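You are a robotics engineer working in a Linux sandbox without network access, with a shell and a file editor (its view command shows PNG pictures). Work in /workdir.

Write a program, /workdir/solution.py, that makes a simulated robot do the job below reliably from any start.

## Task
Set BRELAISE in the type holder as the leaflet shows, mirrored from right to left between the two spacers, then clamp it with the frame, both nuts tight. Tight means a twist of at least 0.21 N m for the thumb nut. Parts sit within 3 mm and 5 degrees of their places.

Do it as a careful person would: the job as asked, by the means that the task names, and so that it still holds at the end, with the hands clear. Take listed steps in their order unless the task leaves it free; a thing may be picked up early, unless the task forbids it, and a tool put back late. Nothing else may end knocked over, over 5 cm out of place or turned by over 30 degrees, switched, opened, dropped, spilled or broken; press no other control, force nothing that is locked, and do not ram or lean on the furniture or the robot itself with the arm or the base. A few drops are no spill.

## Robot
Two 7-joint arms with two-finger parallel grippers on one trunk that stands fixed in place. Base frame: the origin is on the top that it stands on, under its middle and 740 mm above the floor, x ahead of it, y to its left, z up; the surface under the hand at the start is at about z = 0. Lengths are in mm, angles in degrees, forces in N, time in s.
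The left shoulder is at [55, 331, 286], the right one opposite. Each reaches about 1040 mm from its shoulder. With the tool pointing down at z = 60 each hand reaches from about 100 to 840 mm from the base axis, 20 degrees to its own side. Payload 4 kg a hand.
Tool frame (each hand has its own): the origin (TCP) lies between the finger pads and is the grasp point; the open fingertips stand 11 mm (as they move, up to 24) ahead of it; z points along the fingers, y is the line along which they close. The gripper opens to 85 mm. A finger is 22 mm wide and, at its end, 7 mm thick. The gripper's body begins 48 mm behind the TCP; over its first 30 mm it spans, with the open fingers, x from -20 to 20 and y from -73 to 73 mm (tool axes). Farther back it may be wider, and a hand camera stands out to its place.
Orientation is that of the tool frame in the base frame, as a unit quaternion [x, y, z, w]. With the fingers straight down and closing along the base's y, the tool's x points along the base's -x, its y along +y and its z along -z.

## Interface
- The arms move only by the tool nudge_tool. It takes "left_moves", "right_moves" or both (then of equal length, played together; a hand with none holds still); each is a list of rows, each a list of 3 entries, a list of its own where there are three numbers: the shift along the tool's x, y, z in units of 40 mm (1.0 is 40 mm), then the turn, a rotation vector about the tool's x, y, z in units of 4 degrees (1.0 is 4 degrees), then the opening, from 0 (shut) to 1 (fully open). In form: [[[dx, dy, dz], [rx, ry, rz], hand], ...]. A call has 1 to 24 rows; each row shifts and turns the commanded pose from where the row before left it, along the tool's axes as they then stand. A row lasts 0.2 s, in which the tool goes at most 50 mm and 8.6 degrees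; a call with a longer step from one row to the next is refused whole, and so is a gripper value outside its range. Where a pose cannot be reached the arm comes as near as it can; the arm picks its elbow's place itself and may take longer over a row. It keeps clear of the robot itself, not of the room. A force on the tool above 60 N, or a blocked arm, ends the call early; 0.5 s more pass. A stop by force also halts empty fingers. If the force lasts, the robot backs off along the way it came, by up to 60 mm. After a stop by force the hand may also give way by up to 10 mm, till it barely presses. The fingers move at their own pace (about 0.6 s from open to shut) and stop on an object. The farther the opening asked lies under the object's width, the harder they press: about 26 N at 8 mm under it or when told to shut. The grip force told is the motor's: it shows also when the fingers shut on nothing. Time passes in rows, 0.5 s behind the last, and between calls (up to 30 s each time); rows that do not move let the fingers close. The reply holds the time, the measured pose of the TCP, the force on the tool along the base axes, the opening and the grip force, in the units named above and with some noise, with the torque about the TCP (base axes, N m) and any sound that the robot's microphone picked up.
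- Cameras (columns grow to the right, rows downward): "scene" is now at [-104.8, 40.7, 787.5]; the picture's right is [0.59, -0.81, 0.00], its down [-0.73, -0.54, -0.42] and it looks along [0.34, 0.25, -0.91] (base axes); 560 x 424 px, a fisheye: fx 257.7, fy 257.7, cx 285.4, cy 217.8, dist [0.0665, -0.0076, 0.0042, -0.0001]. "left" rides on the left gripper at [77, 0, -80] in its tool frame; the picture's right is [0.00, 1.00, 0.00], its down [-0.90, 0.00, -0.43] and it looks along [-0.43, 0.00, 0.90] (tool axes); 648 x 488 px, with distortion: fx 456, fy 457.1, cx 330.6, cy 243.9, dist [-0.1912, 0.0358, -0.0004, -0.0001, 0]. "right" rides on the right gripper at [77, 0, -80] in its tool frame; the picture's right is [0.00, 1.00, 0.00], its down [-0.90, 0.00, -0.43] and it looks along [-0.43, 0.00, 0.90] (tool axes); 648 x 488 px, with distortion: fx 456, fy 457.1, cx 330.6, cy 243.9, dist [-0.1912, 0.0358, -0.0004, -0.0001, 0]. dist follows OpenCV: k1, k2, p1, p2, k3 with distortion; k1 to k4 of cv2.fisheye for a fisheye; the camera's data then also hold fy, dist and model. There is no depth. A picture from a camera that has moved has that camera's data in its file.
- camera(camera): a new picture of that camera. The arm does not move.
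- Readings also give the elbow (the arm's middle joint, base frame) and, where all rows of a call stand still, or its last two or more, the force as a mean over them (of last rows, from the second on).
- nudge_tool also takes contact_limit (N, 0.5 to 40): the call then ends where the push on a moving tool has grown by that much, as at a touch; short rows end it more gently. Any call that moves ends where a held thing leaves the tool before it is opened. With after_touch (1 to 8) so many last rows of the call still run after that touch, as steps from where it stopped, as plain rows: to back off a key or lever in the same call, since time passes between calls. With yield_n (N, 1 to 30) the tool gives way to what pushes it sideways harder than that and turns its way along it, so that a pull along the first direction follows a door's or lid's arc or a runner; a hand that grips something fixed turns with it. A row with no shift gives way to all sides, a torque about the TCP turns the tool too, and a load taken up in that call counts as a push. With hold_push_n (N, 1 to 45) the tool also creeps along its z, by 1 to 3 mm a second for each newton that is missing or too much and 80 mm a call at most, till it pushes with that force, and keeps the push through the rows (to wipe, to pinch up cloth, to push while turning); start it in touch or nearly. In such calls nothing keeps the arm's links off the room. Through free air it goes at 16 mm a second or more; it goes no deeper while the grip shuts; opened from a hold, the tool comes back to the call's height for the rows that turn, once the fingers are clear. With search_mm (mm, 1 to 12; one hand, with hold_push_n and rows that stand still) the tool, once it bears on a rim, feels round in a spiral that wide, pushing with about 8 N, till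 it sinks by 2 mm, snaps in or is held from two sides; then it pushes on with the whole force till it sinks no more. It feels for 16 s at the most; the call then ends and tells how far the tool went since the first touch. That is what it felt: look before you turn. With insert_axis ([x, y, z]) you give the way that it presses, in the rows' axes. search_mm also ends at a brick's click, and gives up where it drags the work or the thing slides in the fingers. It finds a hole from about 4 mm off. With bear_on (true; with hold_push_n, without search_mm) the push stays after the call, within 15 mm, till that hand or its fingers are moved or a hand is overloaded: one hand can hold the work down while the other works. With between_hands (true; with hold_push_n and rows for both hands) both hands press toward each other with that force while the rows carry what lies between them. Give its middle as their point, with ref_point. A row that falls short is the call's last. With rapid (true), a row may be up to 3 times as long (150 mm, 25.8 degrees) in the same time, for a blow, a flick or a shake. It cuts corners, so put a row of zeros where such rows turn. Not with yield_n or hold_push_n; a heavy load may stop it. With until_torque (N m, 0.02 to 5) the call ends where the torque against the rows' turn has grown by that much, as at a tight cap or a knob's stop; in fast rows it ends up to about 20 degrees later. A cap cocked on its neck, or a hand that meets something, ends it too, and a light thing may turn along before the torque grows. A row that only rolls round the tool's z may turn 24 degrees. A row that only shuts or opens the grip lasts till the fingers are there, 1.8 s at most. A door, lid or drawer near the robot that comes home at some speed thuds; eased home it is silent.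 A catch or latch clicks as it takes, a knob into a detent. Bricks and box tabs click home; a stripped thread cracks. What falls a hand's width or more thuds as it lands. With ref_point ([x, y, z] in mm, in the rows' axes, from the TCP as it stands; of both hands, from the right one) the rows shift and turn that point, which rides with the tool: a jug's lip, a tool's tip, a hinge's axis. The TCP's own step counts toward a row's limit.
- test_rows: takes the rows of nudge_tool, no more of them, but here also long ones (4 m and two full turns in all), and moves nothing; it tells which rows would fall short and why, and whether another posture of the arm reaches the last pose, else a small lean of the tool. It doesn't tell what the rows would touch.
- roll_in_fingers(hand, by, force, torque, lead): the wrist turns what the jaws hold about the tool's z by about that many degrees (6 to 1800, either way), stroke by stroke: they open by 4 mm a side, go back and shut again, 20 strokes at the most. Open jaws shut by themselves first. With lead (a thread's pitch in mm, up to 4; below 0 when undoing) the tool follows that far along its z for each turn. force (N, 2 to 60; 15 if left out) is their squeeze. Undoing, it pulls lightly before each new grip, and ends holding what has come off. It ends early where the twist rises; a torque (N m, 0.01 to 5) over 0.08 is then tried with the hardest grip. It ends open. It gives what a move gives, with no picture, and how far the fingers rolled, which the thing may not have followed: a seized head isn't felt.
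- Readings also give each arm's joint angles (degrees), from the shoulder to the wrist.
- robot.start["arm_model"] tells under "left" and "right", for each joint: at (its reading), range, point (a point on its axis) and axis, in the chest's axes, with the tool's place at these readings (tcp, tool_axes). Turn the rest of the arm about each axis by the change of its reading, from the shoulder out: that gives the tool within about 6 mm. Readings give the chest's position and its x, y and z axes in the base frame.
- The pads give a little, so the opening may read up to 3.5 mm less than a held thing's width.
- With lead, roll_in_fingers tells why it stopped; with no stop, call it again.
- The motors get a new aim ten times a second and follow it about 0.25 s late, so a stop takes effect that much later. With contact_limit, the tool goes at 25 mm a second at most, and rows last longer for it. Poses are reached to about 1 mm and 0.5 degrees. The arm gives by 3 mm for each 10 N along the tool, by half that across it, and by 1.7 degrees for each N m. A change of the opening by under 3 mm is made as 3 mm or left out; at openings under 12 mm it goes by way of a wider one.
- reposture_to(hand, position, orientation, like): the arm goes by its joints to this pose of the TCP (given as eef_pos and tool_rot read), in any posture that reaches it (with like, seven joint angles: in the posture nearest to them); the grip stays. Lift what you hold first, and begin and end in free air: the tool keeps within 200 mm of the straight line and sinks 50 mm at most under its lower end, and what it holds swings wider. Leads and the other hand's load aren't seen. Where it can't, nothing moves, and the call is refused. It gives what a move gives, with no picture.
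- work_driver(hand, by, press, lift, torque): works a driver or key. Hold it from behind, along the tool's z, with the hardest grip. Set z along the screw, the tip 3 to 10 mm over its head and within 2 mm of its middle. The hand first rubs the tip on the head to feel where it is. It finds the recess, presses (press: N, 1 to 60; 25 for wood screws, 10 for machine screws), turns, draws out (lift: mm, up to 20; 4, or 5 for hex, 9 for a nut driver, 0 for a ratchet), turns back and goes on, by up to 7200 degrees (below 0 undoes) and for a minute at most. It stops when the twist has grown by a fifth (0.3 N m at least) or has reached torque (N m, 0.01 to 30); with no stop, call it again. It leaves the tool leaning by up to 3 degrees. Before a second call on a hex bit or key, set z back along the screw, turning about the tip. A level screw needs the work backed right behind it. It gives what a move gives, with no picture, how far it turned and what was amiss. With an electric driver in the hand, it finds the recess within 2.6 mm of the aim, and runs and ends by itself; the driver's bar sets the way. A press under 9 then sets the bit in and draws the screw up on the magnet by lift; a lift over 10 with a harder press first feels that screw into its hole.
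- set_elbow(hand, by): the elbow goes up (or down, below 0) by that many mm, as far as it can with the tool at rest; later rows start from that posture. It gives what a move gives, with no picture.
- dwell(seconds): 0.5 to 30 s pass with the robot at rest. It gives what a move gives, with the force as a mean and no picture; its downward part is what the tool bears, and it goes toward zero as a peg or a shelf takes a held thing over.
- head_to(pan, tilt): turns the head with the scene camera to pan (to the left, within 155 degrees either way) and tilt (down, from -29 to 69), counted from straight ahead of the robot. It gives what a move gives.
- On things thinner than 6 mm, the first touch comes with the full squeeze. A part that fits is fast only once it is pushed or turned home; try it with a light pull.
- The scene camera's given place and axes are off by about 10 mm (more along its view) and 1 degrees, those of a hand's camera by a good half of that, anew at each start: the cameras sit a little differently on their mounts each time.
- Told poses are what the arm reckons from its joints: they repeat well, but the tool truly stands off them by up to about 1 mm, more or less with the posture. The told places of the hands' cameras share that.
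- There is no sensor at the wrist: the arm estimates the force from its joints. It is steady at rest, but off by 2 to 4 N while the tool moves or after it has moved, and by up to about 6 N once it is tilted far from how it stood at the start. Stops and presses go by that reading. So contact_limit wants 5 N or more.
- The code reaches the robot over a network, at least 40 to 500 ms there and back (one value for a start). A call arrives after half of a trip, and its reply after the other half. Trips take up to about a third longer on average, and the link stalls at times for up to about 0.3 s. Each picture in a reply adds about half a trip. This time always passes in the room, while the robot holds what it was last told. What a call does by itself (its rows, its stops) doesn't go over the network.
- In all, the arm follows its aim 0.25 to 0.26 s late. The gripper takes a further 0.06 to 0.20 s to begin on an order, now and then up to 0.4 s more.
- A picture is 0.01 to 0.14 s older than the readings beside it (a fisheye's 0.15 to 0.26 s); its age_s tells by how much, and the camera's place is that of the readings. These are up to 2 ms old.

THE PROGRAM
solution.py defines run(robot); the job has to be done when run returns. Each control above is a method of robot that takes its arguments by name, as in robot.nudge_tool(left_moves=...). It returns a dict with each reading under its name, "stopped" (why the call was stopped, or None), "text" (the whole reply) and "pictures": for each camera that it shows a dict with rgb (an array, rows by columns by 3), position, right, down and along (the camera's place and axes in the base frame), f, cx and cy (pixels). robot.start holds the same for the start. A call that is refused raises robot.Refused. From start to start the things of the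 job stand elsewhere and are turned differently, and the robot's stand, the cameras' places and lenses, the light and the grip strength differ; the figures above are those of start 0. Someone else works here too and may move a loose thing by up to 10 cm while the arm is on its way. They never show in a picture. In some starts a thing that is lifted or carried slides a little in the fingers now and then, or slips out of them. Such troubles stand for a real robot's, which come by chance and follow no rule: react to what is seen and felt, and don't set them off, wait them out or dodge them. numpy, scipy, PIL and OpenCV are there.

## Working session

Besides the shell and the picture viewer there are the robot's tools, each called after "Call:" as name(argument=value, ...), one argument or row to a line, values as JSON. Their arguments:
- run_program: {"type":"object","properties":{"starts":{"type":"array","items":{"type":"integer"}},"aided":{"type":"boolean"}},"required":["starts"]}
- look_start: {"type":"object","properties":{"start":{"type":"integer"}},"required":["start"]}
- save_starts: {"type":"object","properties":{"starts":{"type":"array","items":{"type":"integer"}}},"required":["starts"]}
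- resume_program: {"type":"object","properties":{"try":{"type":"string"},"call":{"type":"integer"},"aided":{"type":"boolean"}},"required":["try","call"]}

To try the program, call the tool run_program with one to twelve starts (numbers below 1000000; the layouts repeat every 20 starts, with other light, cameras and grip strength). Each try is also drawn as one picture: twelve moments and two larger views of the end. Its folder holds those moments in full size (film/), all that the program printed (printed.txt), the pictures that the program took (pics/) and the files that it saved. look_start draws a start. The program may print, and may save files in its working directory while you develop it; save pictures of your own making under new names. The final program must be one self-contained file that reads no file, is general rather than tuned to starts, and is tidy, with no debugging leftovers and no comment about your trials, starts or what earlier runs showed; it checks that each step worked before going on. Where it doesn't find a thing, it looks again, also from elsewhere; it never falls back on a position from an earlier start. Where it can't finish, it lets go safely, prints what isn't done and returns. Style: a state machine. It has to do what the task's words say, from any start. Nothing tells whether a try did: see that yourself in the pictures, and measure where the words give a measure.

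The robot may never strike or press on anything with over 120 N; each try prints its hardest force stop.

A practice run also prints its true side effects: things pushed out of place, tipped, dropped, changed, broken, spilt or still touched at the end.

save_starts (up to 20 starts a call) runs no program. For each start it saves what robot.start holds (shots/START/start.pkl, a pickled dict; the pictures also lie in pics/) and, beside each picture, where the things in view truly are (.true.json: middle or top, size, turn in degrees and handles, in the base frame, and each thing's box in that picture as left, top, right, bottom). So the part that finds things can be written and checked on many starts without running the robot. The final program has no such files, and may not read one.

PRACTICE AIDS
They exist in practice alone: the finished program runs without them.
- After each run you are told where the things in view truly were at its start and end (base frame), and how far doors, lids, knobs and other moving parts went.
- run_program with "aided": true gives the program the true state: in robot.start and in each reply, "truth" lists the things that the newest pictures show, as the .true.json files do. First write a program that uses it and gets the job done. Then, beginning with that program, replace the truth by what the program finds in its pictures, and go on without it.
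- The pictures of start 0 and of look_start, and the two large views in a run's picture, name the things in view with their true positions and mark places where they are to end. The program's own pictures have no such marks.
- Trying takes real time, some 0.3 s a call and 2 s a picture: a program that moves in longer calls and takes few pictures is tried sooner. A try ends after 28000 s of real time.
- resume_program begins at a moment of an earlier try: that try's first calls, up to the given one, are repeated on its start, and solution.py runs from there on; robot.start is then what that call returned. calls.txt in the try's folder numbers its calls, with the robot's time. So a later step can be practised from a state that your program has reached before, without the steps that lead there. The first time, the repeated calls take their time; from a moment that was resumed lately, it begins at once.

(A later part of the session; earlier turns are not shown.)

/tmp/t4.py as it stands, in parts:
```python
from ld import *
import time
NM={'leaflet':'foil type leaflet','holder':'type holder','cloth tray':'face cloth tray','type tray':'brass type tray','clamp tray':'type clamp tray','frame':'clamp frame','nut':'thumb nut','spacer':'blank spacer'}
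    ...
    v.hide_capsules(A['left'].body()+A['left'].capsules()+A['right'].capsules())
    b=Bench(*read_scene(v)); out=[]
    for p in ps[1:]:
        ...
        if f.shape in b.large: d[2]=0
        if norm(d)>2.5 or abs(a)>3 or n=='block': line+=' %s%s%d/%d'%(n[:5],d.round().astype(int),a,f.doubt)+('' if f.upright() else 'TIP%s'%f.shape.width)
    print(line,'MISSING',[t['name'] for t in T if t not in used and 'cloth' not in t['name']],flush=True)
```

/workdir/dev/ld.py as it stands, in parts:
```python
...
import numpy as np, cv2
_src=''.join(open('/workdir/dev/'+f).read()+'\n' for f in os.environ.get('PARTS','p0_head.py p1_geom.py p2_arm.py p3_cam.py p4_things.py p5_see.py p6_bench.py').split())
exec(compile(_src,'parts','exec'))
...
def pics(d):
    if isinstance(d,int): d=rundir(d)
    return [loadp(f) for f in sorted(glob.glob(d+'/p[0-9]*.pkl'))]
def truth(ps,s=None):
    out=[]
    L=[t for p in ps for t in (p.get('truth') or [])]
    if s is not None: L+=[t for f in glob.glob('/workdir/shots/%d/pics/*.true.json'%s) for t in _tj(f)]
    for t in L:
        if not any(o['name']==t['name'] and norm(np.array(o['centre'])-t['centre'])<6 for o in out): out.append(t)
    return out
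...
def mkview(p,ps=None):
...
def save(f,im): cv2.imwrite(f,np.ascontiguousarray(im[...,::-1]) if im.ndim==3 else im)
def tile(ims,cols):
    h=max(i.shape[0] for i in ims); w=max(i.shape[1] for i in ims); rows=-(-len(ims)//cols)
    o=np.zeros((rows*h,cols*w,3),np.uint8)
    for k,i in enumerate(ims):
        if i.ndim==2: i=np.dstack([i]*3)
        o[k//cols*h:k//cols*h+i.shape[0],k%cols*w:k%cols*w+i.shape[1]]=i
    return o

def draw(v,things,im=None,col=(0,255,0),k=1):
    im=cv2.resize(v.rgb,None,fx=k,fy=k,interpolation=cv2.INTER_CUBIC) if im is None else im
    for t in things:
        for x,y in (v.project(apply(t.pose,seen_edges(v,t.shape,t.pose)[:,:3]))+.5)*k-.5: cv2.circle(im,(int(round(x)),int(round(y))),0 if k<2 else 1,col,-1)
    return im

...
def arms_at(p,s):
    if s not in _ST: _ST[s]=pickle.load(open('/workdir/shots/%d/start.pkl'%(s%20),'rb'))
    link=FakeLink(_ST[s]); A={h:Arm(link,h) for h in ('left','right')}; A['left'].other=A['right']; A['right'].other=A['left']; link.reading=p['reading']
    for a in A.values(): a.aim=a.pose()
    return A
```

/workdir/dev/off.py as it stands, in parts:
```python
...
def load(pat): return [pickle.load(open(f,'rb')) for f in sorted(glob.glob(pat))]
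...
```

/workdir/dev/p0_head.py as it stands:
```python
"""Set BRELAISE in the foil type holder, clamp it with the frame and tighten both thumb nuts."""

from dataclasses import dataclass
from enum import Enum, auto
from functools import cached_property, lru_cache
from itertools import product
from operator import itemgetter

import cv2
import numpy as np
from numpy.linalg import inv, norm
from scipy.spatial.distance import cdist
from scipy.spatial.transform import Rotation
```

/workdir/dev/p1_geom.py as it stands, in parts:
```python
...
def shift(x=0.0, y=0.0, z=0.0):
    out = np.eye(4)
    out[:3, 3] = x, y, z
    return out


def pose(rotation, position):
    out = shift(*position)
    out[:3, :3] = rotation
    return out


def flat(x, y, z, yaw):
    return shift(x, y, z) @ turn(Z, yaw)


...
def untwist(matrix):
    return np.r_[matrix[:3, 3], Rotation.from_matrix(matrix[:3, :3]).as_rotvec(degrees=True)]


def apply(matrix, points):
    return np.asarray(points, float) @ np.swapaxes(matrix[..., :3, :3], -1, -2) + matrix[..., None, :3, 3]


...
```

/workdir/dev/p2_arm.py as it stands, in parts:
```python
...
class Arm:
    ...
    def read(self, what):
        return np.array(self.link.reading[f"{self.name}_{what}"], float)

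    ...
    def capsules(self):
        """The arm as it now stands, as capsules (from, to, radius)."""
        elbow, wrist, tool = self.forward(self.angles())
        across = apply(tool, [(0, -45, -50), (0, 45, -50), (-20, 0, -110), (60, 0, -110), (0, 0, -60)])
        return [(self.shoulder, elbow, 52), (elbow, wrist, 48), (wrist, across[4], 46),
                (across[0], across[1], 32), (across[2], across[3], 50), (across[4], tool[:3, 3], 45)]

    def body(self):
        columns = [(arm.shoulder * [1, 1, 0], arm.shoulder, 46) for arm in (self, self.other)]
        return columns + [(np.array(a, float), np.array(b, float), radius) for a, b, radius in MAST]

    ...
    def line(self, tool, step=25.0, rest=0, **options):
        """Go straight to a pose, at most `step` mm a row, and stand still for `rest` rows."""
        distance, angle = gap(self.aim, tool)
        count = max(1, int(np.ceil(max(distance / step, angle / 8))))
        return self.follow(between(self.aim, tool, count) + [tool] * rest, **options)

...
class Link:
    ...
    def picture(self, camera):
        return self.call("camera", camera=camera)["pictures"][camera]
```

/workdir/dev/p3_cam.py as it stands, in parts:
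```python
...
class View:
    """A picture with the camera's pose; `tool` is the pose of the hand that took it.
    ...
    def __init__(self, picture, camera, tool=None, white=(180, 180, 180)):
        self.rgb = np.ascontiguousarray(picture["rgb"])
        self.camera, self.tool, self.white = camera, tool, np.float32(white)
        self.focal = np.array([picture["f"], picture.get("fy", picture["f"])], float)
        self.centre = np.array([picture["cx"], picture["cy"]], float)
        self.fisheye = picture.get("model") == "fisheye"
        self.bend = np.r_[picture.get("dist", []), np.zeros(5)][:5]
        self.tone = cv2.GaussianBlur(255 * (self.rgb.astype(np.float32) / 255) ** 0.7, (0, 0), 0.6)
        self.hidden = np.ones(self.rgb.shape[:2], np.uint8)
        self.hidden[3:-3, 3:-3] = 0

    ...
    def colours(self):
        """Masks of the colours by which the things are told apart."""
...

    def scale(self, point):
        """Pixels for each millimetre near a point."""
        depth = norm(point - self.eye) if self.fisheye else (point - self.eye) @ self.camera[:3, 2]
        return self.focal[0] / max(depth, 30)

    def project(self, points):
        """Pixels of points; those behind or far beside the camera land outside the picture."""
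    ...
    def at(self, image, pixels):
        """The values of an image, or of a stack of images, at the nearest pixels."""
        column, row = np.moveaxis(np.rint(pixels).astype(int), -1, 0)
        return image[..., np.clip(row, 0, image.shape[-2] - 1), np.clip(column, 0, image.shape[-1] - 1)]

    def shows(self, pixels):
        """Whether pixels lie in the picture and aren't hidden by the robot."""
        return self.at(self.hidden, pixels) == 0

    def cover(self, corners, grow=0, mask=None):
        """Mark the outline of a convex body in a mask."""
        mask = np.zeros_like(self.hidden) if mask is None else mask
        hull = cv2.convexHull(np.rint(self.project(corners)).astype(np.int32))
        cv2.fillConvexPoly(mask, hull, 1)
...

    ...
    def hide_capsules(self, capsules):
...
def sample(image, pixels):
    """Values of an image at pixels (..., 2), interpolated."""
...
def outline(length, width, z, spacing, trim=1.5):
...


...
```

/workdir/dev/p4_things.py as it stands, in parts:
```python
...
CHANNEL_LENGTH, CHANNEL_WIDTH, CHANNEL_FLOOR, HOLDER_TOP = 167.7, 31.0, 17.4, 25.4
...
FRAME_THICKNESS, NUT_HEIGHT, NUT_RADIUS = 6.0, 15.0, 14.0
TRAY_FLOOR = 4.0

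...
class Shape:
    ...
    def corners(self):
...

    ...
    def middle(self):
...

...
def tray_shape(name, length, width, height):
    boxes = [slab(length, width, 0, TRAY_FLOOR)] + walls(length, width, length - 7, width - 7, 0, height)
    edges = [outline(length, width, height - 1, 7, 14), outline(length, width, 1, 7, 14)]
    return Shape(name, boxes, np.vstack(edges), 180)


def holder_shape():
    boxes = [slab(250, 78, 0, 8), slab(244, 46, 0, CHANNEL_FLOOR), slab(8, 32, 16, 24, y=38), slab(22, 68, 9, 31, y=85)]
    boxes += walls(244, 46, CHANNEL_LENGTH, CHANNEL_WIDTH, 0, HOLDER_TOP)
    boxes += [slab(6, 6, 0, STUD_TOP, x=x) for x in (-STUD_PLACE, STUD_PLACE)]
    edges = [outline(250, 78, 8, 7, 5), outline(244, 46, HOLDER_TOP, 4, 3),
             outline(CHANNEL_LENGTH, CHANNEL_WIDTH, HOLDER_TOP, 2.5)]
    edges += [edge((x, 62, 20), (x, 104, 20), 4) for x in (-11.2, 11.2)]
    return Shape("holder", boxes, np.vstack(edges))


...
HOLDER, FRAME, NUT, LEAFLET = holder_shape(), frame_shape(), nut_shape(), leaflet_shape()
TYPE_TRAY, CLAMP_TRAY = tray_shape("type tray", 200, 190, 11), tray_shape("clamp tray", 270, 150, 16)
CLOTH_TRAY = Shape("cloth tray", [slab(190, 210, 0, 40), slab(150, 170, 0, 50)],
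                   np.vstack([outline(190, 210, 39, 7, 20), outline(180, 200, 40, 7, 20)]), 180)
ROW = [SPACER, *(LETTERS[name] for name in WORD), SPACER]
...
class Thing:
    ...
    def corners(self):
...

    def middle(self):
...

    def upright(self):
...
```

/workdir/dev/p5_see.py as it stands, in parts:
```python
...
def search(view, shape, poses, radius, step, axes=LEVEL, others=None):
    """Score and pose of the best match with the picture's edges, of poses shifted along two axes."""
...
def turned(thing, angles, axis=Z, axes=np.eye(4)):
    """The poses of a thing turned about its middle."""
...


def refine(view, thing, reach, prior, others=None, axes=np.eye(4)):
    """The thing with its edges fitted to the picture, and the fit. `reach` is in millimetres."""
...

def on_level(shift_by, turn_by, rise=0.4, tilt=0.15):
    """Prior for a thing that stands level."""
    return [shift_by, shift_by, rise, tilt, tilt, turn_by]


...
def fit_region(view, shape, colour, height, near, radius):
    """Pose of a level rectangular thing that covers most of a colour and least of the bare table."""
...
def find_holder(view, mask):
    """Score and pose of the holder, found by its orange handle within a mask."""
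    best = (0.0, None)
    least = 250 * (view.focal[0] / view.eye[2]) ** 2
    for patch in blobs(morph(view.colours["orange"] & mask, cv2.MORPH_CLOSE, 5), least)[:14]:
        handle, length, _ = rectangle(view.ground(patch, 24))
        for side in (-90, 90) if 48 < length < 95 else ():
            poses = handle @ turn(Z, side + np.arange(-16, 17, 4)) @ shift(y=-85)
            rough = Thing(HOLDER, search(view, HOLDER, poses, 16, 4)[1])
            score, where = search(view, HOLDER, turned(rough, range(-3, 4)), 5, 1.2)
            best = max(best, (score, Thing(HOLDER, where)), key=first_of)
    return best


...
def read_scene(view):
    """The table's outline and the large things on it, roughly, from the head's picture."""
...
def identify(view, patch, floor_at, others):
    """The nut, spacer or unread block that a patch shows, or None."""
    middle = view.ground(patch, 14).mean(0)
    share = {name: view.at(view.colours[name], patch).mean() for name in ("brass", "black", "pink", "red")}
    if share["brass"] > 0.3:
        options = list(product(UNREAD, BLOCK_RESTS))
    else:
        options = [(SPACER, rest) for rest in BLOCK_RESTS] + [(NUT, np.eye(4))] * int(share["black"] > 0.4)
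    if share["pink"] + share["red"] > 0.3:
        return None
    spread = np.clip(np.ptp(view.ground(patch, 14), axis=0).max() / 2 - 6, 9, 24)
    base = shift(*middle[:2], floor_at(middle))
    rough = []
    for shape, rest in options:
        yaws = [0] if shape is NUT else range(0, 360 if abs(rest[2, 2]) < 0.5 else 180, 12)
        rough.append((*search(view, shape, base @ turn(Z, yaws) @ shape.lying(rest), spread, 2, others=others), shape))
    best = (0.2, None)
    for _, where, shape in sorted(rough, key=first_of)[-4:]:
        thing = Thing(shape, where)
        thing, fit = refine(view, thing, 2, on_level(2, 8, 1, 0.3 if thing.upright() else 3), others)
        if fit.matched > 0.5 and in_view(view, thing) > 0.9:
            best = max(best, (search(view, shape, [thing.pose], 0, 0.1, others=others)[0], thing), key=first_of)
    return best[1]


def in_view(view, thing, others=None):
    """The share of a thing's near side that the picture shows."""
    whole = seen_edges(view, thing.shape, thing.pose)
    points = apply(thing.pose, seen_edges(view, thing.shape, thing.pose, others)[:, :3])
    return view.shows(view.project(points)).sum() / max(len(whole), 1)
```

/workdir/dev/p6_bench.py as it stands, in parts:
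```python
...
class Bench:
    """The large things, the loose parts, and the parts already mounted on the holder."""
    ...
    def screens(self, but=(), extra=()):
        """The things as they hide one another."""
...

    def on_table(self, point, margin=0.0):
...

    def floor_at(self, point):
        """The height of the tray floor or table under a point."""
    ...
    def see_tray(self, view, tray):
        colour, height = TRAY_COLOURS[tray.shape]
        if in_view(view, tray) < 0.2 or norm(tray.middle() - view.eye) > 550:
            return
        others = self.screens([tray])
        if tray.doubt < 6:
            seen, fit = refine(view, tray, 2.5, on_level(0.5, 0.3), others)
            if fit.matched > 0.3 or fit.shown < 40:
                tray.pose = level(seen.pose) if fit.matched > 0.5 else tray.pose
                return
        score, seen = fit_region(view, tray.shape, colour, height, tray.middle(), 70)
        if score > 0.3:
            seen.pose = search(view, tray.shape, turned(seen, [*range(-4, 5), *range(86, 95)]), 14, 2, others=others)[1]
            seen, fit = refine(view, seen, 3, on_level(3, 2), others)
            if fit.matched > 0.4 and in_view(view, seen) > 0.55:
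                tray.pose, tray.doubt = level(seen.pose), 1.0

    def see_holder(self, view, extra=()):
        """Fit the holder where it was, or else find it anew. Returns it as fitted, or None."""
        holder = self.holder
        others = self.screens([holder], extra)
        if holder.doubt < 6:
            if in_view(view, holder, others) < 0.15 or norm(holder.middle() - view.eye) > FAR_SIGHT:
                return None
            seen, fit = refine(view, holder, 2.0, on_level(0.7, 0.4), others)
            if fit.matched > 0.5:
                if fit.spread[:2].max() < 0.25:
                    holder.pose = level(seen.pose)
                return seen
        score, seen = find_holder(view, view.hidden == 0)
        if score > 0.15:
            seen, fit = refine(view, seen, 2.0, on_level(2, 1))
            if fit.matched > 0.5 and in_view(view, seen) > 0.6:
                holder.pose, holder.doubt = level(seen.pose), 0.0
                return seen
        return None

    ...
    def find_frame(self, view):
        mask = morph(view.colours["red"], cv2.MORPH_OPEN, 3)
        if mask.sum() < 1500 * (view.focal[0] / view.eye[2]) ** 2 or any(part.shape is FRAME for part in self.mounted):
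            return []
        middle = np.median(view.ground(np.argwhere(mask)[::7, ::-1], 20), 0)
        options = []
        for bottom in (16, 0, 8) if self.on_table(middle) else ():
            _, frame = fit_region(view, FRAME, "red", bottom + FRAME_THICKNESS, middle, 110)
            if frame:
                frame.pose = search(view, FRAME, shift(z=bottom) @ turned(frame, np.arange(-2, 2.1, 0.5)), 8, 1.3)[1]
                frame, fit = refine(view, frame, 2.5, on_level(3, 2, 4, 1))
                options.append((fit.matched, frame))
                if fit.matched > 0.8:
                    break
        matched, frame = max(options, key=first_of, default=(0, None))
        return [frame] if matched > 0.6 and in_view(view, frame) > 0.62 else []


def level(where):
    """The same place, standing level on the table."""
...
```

View /tmp/s6.png

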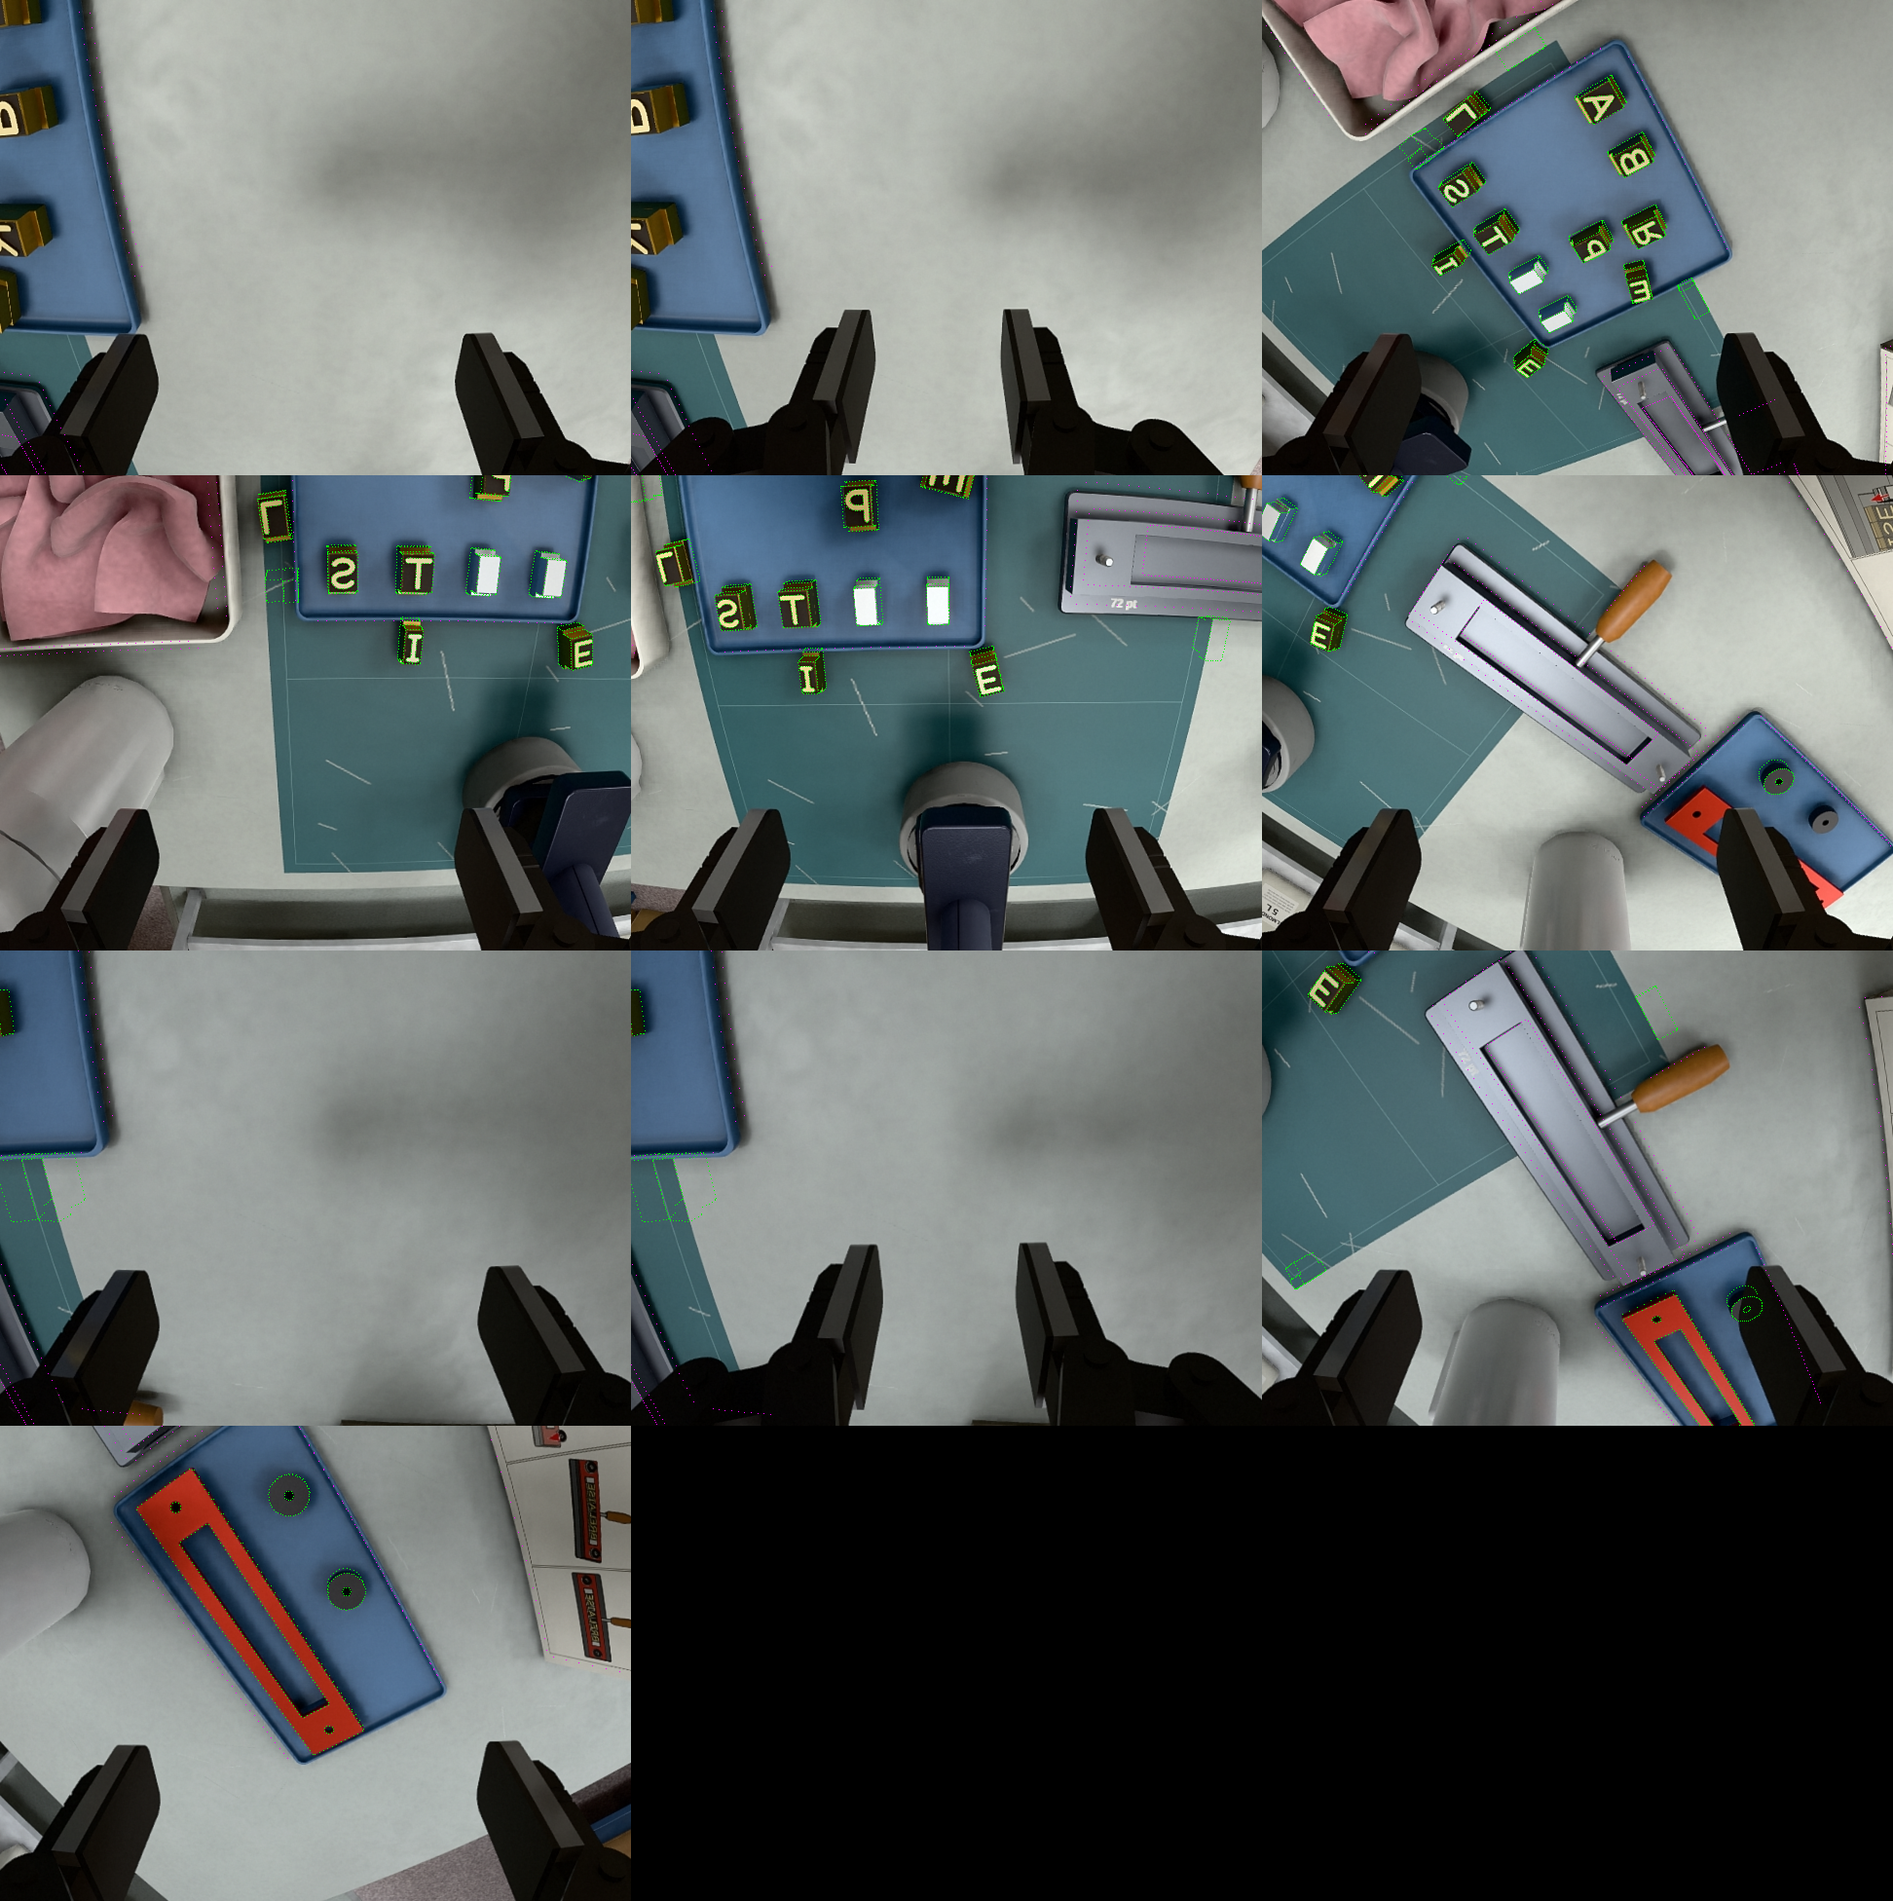

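```bash
cd /workdir/dev; cat > /tmp/geo.py <<'EOF'
from ld import *
# for each rectangle outline: scan (outward offset, z) for the mean edge strength over all pictures
NM={'type holder':HOLDER,'brass type tray':TYPE_TRAY,'type clamp tray':CLAMP_TRAY,'face cloth tray':CLOTH_TRAY}
data={k:[] for k in NM}
for s in range(20):
    ps=pics(s); T={t['name']:t for t in truth(ps,s)}
    for p in ps[1:]:
        v=mkview(p,ps); v.hide_capsules([(np.array([60,y,0.]),np.array([60,y,286.]),48) for y in (330,-330)])
        for n,sh in NM.items():
            if n not in T: continue
            M=flat(*T[n]['centre'][:2],0,T[n]['yaw'])@shift(y=-40*(sh is HOLDER)); th=Thing(sh,M)
            if in_view(v,th)<0.3: continue
            if sh is HOLDER: th,_=refine(v,th,1.5,on_level(.7,.4))
            data[n].append((v,th.pose))
out=[]
for n,half,R,Zr in (('type holder',(83,22),(8,46),(-2,30)),('type holder',(14,120),(76,130),(-2,30)),('brass type tray',(80,95),(85,101),(-2,16)),('type clamp tray',(110,75),(63,81),(-2,22)),('face cloth tray',(80,95),(80,101),(-2,46))):
    r,z=np.meshgrid(np.arange(*R,0.25),np.arange(Zr[1],Zr[0],-0.25)); acc=np.zeros(r.shape); cnt=np.zeros(r.shape)
    along_x=not(n=='face cloth tray' or half[0]==14)
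    for v,M in data[n]:
        for sg in (1,-1):
            for a in np.linspace(-1,1,7)*half[0]*0.9:
                def pix(rr,aa): return v.project(apply(M,np.stack([0*r+aa,sg*rr,z] if along_x else [sg*rr,0*r+aa,z],-1).reshape(-1,3))).reshape(*r.shape,2)
                p0=pix(r,a); ok=v.shows(p0)
                if not ok.all(): continue
                t=pix(r,a+1)-p0; t/=norm(t,axis=-1,keepdims=True); nn=t[...,::-1]*[1,-1]*0.5
                g=norm(sample(v.tone,p0+nn)-sample(v.tone,p0-nn),axis=-1); acc+=g/(g+12); cnt+=1
    im=cv2.resize(np.uint8(np.clip(acc/cnt/np.max(acc/cnt),0,1)**2*255),None,fx=3,fy=3); im=np.dstack([im]*3)
    for x in range(R[0],R[1]):
        if x%5==0: cv2.line(im,((x-R[0])*12+1,0),((x-R[0])*12+1,6 if x%10 else 14),(255,255,0)); cv2.putText(im,str(x),((x-R[0])*12-6,26),0,0.35,(255,255,0))
    for y in range(0,Zr[1],5): cv2.line(im,(0,(Zr[1]-y)*12+1),(10,(Zr[1]-y)*12+1),(0,255,255)); cv2.putText(im,str(y),(12,(Zr[1]-y)*12+4),0,0.35,(0,255,255))
    out.append(im); print(n,len(data[n]))
    from scipy.ndimage import maximum_filter,gaussian_filter
    m=gaussian_filter(acc/cnt,1); pk=np.argwhere((m==maximum_filter(m,13))&(m>0.6*m.max())); print([(float(r[i,j]),float(z[i,j]),round(float(m[i,j]),2)) for i,j in pk])
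H=max(i.shape[0] for i in out); save('/tmp/a.png',np.hstack([np.pad(i,((0,H-i.shape[0]),(0,8),(0,0))) for i in out]))
EOF
python - < /tmp/geo.py
```

```text
type holder 82
[(15.5, 25.5, 0.65), (23.0, 25.25, 0.58), (14.75, 18.25, 0.53), (17.0, 9.25, 0.47), (38.5, 7.75, 0.71), (21.5, -1.75, 0.51)]
type holder 82
[(122.0, 25.5, 0.76), (84.25, 25.25, 0.69), (82.5, 19.5, 0.54), (124.25, 9.25, 0.46)]
brass type tray 109
[(92.5, 9.0, 0.62), (93.25, 7.25, 0.62), (90.75, 3.5, 0.53)]
type clamp tray 61
[(72.75, 9.5, 0.7), (70.0, 7.5, 0.57)]
face cloth tray 12
[(94.5, 42.25, 0.74), (95.0, 37.0, 0.68), (92.0, 36.75, 0.8), (95.0, 19.0, 0.7), (91.75, 18.75, 0.66), (91.75, 14.75, 0.65), (95.25, 5.0, 0.63), (91.25, 2.75, 0.61)]
```

View /tmp/a.png

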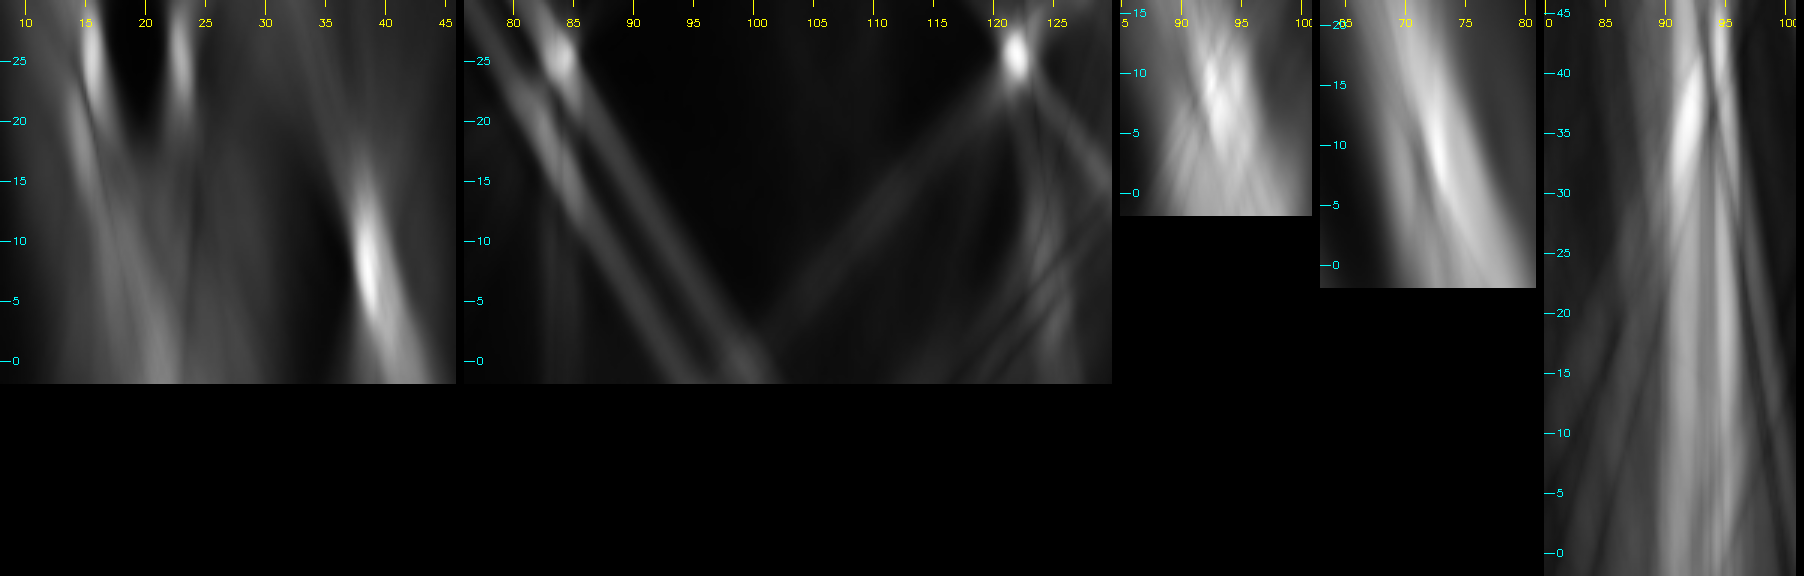

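```bash
cd /workdir/dev; cat > /tmp/geo2.py <<'EOF'
from ld import *
from scipy.ndimage import maximum_filter,gaussian_filter
data=[]
for s in range(20):
    ps=pics(s); T={t['name']:t for t in truth(ps,s)}
    for p in ps[1:]:
        v=mkview(p,ps); v.hide_capsules([(np.array([60,y,0.]),np.array([60,y,286.]),48) for y in (330,-330)])
        t=T['clamp frame']; th=Thing(FRAME,flat(*t['centre'][:2],16,t['yaw']))
        if in_view(v,th)>0.7:
            f,fit=refine(v,th,2,on_level(1,.5,4,.1)); data.append((v,f.pose)); print(s,(f.pose[:3,3]-th.pose[:3,3]).round(1),round(fit.matched,2),end='; ')
print(t,T['thumb nut'])
for half,R,ax in ((70,(9,30),1),(10,(78,128),0)):
    r,z=np.meshgrid(np.arange(*R,0.25),np.arange(14,-8,-0.25)); acc=np.zeros(r.shape); cnt=0
    for v,M in data:
        for sg in (1,-1):
            for a in np.linspace(-1,1,6)*half:
                def pix(rr,aa): return v.project(apply(M,np.stack([0*r+aa,sg*rr,z] if ax else [sg*rr,0*r+aa,z],-1).reshape(-1,3))).reshape(*r.shape,2)
                p0=pix(r,a)
                if not v.shows(p0).all(): continue
                t=pix(r,a+1)-p0; t/=norm(t,axis=-1,keepdims=True); nn=t[...,::-1]*[1,-1]*0.5
                g=norm(sample(v.tone,p0+nn)-sample(v.tone,p0-nn),axis=-1); acc+=g/(g+40); cnt+=1
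    m=gaussian_filter(acc/cnt,1); pk=np.argwhere((m==maximum_filter(m,13))&(m>0.5*m.max())); print([(float(r[i,j]),float(z[i,j]),round(float(m[i,j]),2)) for i,j in pk])
EOF
python - < /tmp/geo2.py
```

```text
0 [ 0.4 -0.3 -2. ] 0.88; 1 [-0.8 -0.1 -2.2] 0.99; 2 [-0.   0.3 -1. ] 0.99; 2 [ 0.5  0.3 -0.4] 0.83; 3 [-1.1 -0.1 -0.8] 0.88; 3 [-0.6 -0.  -1.2] 0.89; 4 [ 0.5  0.1 -1.7] 0.88; 5 [ 1.1 -1.  -0.3] 0.95; 6 [-0.6 -0.3 -1. ] 0.9; 6 [-0.4 -0.2 -1.5] 0.91; 7 [ 0.2  0.1 -0.7] 0.96; 8 [-1.   0.  -2.7] 0.88; 8 [-0.1 -0.5 -1.8] 0.89; 9 [0.1 1.4 1. ] 0.99; 9 [-0.5 -0.1 -0.8] 1.0; 10 [ 0.7 -0.4  0.4] 0.94; 10 [-0.5 -0.  -0.9] 0.89; 11 [-0.6  0.1 -1.4] 0.99; 12 [ 0.1 -1.5 -1.8] 0.98; 12 [-0.1 -0.5 -1.7] 0.89; 13 [-0.6 -0.7 -1.3] 0.88; 14 [ 0.6 -0.3 -3.3] 0.87; 14 [ 0.8 -0.4 -3.2] 0.94; 14 [ 0.9  1.2 -1.1] 0.86; 15 [-0.6  0.5 -1.2] 0.99; 15 [ 0.1 -0.2 -1.7] 0.98; 16 [ 0.4  0.6 -1.6] 1.0; 17 [-0.3 -0.6 -1.7] 0.84; 17 [-0.6  1.3  0.8] 0.99; 17 [ 0.1 -0.1 -0.6] 0.97; 18 [-0.2 -0.3 -1.9] 0.89; 19 [ 0.3 -0.2 -2.6] 0.88; {'name': 'clamp frame', 'centre': [192.0, -267.0, 19.0], 'size': [244.0, 50.0, 6.0], 'yaw': -90.0, 'tilt': 0, 'foot_top_z': [16.0, 22.0]} {'name': 'thumb nut', 'centre': [263.0, -277.0, 12.0], 'size': [28.0, 28.0, 15.0], 'yaw': -90.0, 'tilt': 0, 'foot_top_z': [4.0, 19.0]}
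[(13.0, 5.75, 0.54), (25.25, 5.75, 0.53), (29.75, -7.25, 0.31)]
[(121.25, 12.0, 0.42), (122.0, 6.0, 0.56), (84.5, 5.5, 0.56), (126.75, 4.75, 0.4), (127.75, -1.5, 0.36), (83.75, -7.75, 0.3)]
```

```bash
cd /workdir/dev; python - <<'EOF'
s=open('p4_things.py').read()
s=s.replace("outline(190, 210, 39, 7, 20), outline(180, 200, 40, 7, 20)","outline(189.5, 209.5, 39.8, 7, 20), outline(184, 204, 39.8, 7, 20)")
s=s.replace("[outline(length, width, height - 1, 7, 14), outline(length, width, 1, 7, 14)]","[outline(length - 0.5, width - 0.5, z, 7, 14) for z in (1, height - 1)]")
s=s.replace('''    edges = [outline(250, 78, 8, 7, 5), outline(244, 46, HOLDER_TOP, 4, 3),
             outline(CHANNEL_LENGTH, CHANNEL_WIDTH, HOLDER_TOP, 2.5)]
''','''    edges = [outline(249.5, 77.5, 7.8, 7, 5), outline(244, 46, HOLDER_TOP, 4, 3), outline(244, 46, 8, 12, 5),
             outline(CHANNEL_LENGTH, CHANNEL_WIDTH, HOLDER_TOP, 2.5),
             outline(CHANNEL_LENGTH, CHANNEL_WIDTH, CHANNEL_FLOOR, 10)]
''')
open('p4_things.py','w').write(s)

s=open('p3_cam.py').read()
s=s.replace('''    def scale(self, point):''','''    def only(self, colour):
        """The same view, showing nothing but where this colour is."""
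        mask = np.uint8(self.colours[colour])[..., None] * np.uint8([120, 120, 120])
        view = View(dict(self.picture, rgb=cv2.GaussianBlur(mask, (0, 0), 1)), self.camera, self.tool)
        view.hidden = cv2.dilate(self.hidden, np.ones((7, 7), np.uint8))
        return view

    def scale(self, point):''')
s=s.replace("        self.rgb = np.ascontiguousarray(picture[\"rgb\"])","        self.picture, self.rgb = picture, np.ascontiguousarray(picture[\"rgb\"])")
open('p3_cam.py','w').write(s)

s=open('p5_see.py').read()
s=s.replace("turned(rough, range(-3, 4)), 5, 1.2)","turned(rough, range(-3, 4)), 10, 1.1)")
s=s.replace('''def on_level(''','''def silhouette(view, thing):
    """The thing with only those of its edges that bound it in the picture."""
    inner = cv2.erode(view.cover(thing.corners()), np.ones((7, 7), np.uint8))
    outer = view.at(inner, view.project(apply(thing.pose, thing.shape.edges[:, :3]))) == 0
    return Thing(replace(thing.shape, edges=thing.shape.edges[outer]), thing.pose)


def on_level(''')
s=s.replace('''        if fit.matched > 0.5 and in_view(view, thing) > 0.9:
            best = max(best, (search(view, shape, [thing.pose], 0, 0.1, others=others)[0], thing), key=first_of)
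    return best[1]
''','''        if fit.matched > 0.5 and in_view(view, thing) > 0.9:
            best = max(best, (plainness(view, thing, others), thing), key=first_of)
            if 'DBG' in globals(): DBG.append((thing,plainness(view,thing,others),fit.matched,view.at(view.cover(thing.corners(),2),patch).mean(),len(patch)/view.cover(thing.corners()).sum()))
    return best[1]


def plainness(view, thing, others=None):
    return search(view, thing.shape, [thing.pose], 0, 0.1, others=others)[0]
''')
open('p5_see.py','w').write(s)
s=open('p0_head.py').read().replace("import dataclass","import dataclass, replace"); open('p0_head.py','w').write(s)

s=open('p6_bench.py').read()
a=s.index("        others = self.screens([tray])"); b=s.index("    def see_holder")
s=s[:a]+'''        others = self.screens([tray])
        plain = view.only(colour) if colour == "blue" else view

        def fitted(thing, reach, prior):
            seen, fit = refine(plain, silhouette(view, thing) if colour == "blue" else thing, reach, prior, others)
            return Thing(tray.shape, level(seen.pose)), fit

        if tray.doubt < 6:
            seen, fit = fitted(tray, 2.5, on_level(0.3, 0.2, 0.1, 0.02))
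            if fit.matched > 0.3 or fit.shown < 30:
                tray.pose = seen.pose if fit.matched > 0.5 else tray.pose
                return
        score, rough = fit_region(view, tray.shape, colour, height, tray.middle(), 70)
        options = []
        for side in (0, 90) if score > 0.3 else ():
            where = search(plain, tray.shape, turned(rough, side + np.arange(-8, 9)), 20, 2, others=others)[1]
            seen, fit = fitted(Thing(tray.shape, where), 5, on_level(4, 2, 0.1, 0.02))
            options.append((fit.matched * (in_view(view, seen) > 0.55), seen))
        matched, seen = max(options, key=first_of, default=(0, None))
        if matched > 0.45:
            tray.pose, tray.doubt = seen.pose, 1.0

'''+s[b:]
s=s.replace("frame, fit = refine(view, frame, 2.5, on_level(3, 2, 4, 1))","frame, fit = refine(view, frame, 2.5, on_level(3, 2, *freedom))").replace("for bottom in (16, 0, 8) if self.on_table(middle) else ():","lies = [(16, 0.05, 0.03), (0, 0.05, 0.03), (10, 8, 4)]\n        for bottom, *freedom in lies[::1 if self.floor_at(middle) else -1][:3] if self.on_table(middle) else ():")
s=s.replace('''        lies = [(16, 0.05, 0.03), (0, 0.05, 0.03), (10, 8, 4)]
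        for bottom, *freedom in lies[::1 if self.floor_at(middle) else -1][:3] if self.on_table(middle) else ():''','''        lies = [(FRAME_REST if self.floor_at(middle) else 0, 0.05, 0.03), (12, 8, 4)]
        for bottom, *freedom in lies if self.on_table(middle) else ():''').replace("if fit.matched > 0.8:\n                    break","if fit.matched > 0.7:\n                    break")
open('p6_bench.py','w').write(s)
s=open('p4_things.py').read().replace("TRAY_FLOOR = 4.0","TRAY_FLOOR, FRAME_REST = 4.0, 16.0"); open('p4_things.py','w').write(s)
s=open('/tmp/t4.py').read()
s=s.replace("import time","import time,ld\nR=[]").replace("b=Bench(*read_scene(v)); out=[]","b=Bench(*read_scene(v)); out=[]; ld.DBG=[]")
s=s.replace("    print(line,","    R+=[(th.shape.name,min(norm(th.middle()-t['centre']) for t in T if t['name']==NM.get(th.shape.name) or (th.shape.name=='block' and 'letter' in t['name'])),th.upright(),*r) for th,*r in ld.DBG]\n    print(line,")
s=s.replace("if norm(d)>2.5 or abs(a)>3 or n=='block': line","if (norm(d)>2.5 or abs(a)>3 or n=='block') and n!='leaflet' and not(n=='spacer' and norm(d)>20): line")
s+="pickle.dump(R,open('/tmp/R%d.pkl'%s,'wb'))\n"
open('/tmp/t4.py','w').write(s)
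EOF
S='range(0,10)' python - < /tmp/t4.py > /tmp/o1 2>&1 & S='range(10,20)' python - < /tmp/t4.py > /tmp/o2 2>&1; wait; cat /tmp/o1 /tmp/o2 | sed 's/cloth tray?//'; python -c "
import pickle,numpy as np
R=pickle.load(open('/tmp/R9.pkl','rb'))+pickle.load(open('/tmp/R19.pkl','rb'))
for n in ('spacer','nut','block'):
  for nm,f in (('true',lambda r:r[1]<2 and (r[2] or n=='block')),('off',lambda r:2<=r[1]<20),('false',lambda r:r[1]>=20)):
    a=np.array([r[3:] for r in R if r[0]==n and f(r)])
    if len(a): print(n,nm,len(a),*[np.percentile(a[:,i],[0,5,50,95,100]).round(2) for i in range(4)])
"
```

```text
0 2.6s clamp[ 8 -3  0]0/1 block[0 0 0]-55/0TIP17 MISSING []
1 2.8s  type [-7  1  0]0/1 clamp[0 8 0]0/12 space[-2  0 -2]0/0 block[ 3  0 -3]0/0TIP17 MISSING ['thumb nut', 'foil type leaflet']
2 2.1s  clamp[ 0 -5  0]0/1 MISSING []
3 2.6s cloth[-12  10   0]-4/12 type [-6  4  0]-89/1 clamp[ 0 -4  0]0/1 block[ 0 -3 -7]-24/0TIP12.5 block[-2  5 -6]-40/1TIP12.5 MISSING []
4 2.8s holde[7 1 0]0/0  block[1 0 0]-65/0TIP12.5 space[ 0  1 -2]1/0 MISSING []
5 2.7s  type [8 2 0]0/1 MISSING []
6 2.5s holde[6 0 0]0/0  type [-4  5  0]-89/1 clamp[ 0 -4  0]0/1 MISSING []
7 2.3s  clamp[ 2 -3  0]0/1 MISSING ['letter a block']
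8 2.5s cloth[-2  5  0]-2/12 type [6 0 0]0/1 MISSING []
9 3.0s  type [1 7 0]89/1 clamp[-4 -3  0]1/1 MISSING []
10 2.3s  type [-4  6  0]89/1 space[ 1 -2  4]0/0TIP14 block[6 2 2]-2/0TIP17 MISSING []
11 2.5s cloth[ 3 20  0]0/12 type [2 5 0]-89/1 block[0 2 2]0/0TIP12.5 MISSING []
12 2.4s cloth[-3 30  0]-8/12 block[ 5 -7 -6]48/0TIP12.5 MISSING []
13 2.2s cloth[-12  10   0]-4/12 type [-3 -1  0]0/1 clamp[ 0 -4  0]0/1 block[-5  8  2]9/0TIP12.5 MISSING []
14 2.8s holde[8 2 0]0/0  block[3 2 0]-1/0TIP17 MISSING []
15 1.9s cloth[-16   5   0]0/12 type [-2  1  0]0/1 clamp[-16  -3   0]0/1 MISSING []
16 2.4s  clamp[-1  3  0]0/12 block[18  4  2]0/0TIP17 MISSING []
17 2.4s  type [1 5 0]89/1 clamp[ 0 -3  0]0/1 MISSING []
18 2.5s  type [-2  5  0]89/1 MISSING []
19 2.7s cloth[-4  9  0]4/12 type [6 0 0]0/1 MISSING []
spacer true 40 [0.28 0.3  0.33 0.38 0.4 ] [0.57 0.7  0.81 0.86 0.94] [0.7  0.91 1.   1.   1.  ] [0.52 0.55 0.59 0.79 1.44]
spacer off 61 [0.09 0.12 0.25 0.33 0.47] [0.5  0.51 0.63 0.76 0.88] [0.79 0.81 1.   1.   1.  ] [0.25 0.48 0.57 0.87 1.27]
spacer false 279 [0.02 0.11 0.24 0.39 0.47] [0.5  0.51 0.57 0.71 1.  ] [0.   0.01 0.43 1.   1.  ] [0.22 0.4  0.99 5.72 8.87]
nut true 37 [0.43 0.45 0.51 0.54 0.55] [0.69 0.76 0.82 0.96 1.  ] [1. 1. 1. 1. 1.] [0.79 0.81 0.87 0.93 0.99]
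nut off 2 [0.5  0.5  0.5  0.51 0.51] [0.81 0.81 0.81 0.82 0.82] [1. 1. 1. 1. 1.] [0.84 0.84 0.84 0.84 0.84]
nut false 1 [0.13 0.13 0.13 0.13 0.13] [0.51 0.51 0.51 0.51 0.51] [0.14 0.14 0.14 0.14 0.14] [0.63 0.63 0.63 0.63 0.63]
block true 39 [0.23 0.28 0.35 0.46 0.5 ] [0.53 0.55 0.76 0.9  0.96] [0.66 0.85 0.99 1.   1.  ] [0.87 0.91 1.06 1.53 1.68]
block off 99 [0.16 0.21 0.31 0.42 0.5 ] [0.51 0.52 0.62 0.88 0.93] [0.67 0.79 0.97 1.   1.  ] [0.52 0.78 1.02 1.47 1.86]
block false 2 [0.26 0.27 0.32 0.36 0.37] [0.69 0.69 0.7  0.71 0.71] [0.98 0.98 0.99 1.   1.  ] [0.18 0.18 0.19 0.2  0.2 ]
```

```bash
cd /workdir/dev
cp /tmp/t4.py t4.py; cat > /tmp/t5.py <<'EOF'
from ld import *
out=[]
for s in (4,6,14):
    ps=pics(s); T={t['name']:t for t in truth(ps,s)}; t=T['type holder']; H=Thing(HOLDER,flat(*t['centre'][:2],0,t['yaw'])@shift(y=-40))
    for p in ps[1:]:
        v=mkview(p,ps); A=arms_at(p,s); a=A[p['cam']]; v.hide_capsules(a.body()+a.other.capsules())
        if in_view(v,H)<0.3: continue
        g,fit=refine(v,H,1.5,on_level(.7,.4)); sc,h=find_holder(v,v.hidden==0)
        print(s,p['file'][-13:],round(in_view(v,H),2),'true',round(fit.matched,2),round(plainness(v,g),2),end=' ')
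        if h:
            h2,f2=refine(v,h,2,on_level(2,1)); print('found',round(sc,2),untwist(inv(H.pose)@h.pose)[[0,1,5]],untwist(inv(H.pose)@h2.pose)[[0,1,2,5]],round(f2.matched,2))
        else: print()
for s in (5,8):
    ps=pics(s); T={t['name']:t for t in truth(ps,s)}; t=T['brass type tray']; H=Thing(TYPE_TRAY,flat(*t['centre'][:2],0,t['yaw']))
    v=mkview(ps[3],ps); pl=v.only('blue'); im=draw(pl,[H],col=(255,0,0)); out.append(draw(pl,[silhouette(v,H)],im))
    print(fit_region(v,TYPE_TRAY,'blue',7,H.middle(),70)[1].pose[:2,3]-H.pose[:2,3])
save('/tmp/a.png',tile(out,2))
EOF
python - < /tmp/t5.py
```

```text
4 0020_left.pkl 0.73 true 0.84 0.32 
4 0025_left.pkl 0.62 true 0.83 0.32 
4 0027_left.pkl 1.0 true 0.77 0.44 found 0.47 [-1.06  8.86  0.2 ] [-0.81  9.1  -1.31  0.03] 0.71
4 040_right.pkl 0.94 true 0.81 0.44 found 0.44 [-1.03  1.01 -0.15] [-1.28  1.32 -0.26 -0.16] 0.81
6 0020_left.pkl 0.75 true 0.81 0.3 
6 0025_left.pkl 0.54 true 0.84 0.3 
6 0027_left.pkl 1.0 true 0.75 0.44 found 0.46 [-0.11  7.03 -0.15] [ 0.05  7.86 -1.03  0.1 ] 0.73
6 040_right.pkl 1.0 true 0.76 0.46 found 0.44 [-0.14  0.95  0.08] [-0.13  0.24 -0.95 -0.12] 0.77
14 0019_left.pkl 0.73 true 0.84 0.3 
14 0024_left.pkl 0.66 true 0.8 0.32 
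14 0026_left.pkl 1.0 true 0.72 0.43 found 0.45 [-1.02  7.75  0.77] [-1.09  8.28 -1.75  0.44] 0.67
14 039_right.pkl 1.0 true 0.68 0.43 found 0.44 [-1.99  7.55  0.86] [-1.3   7.76 -1.18  0.83] 0.49
[-4.64  1.91]
[-4.57  2.07]
```

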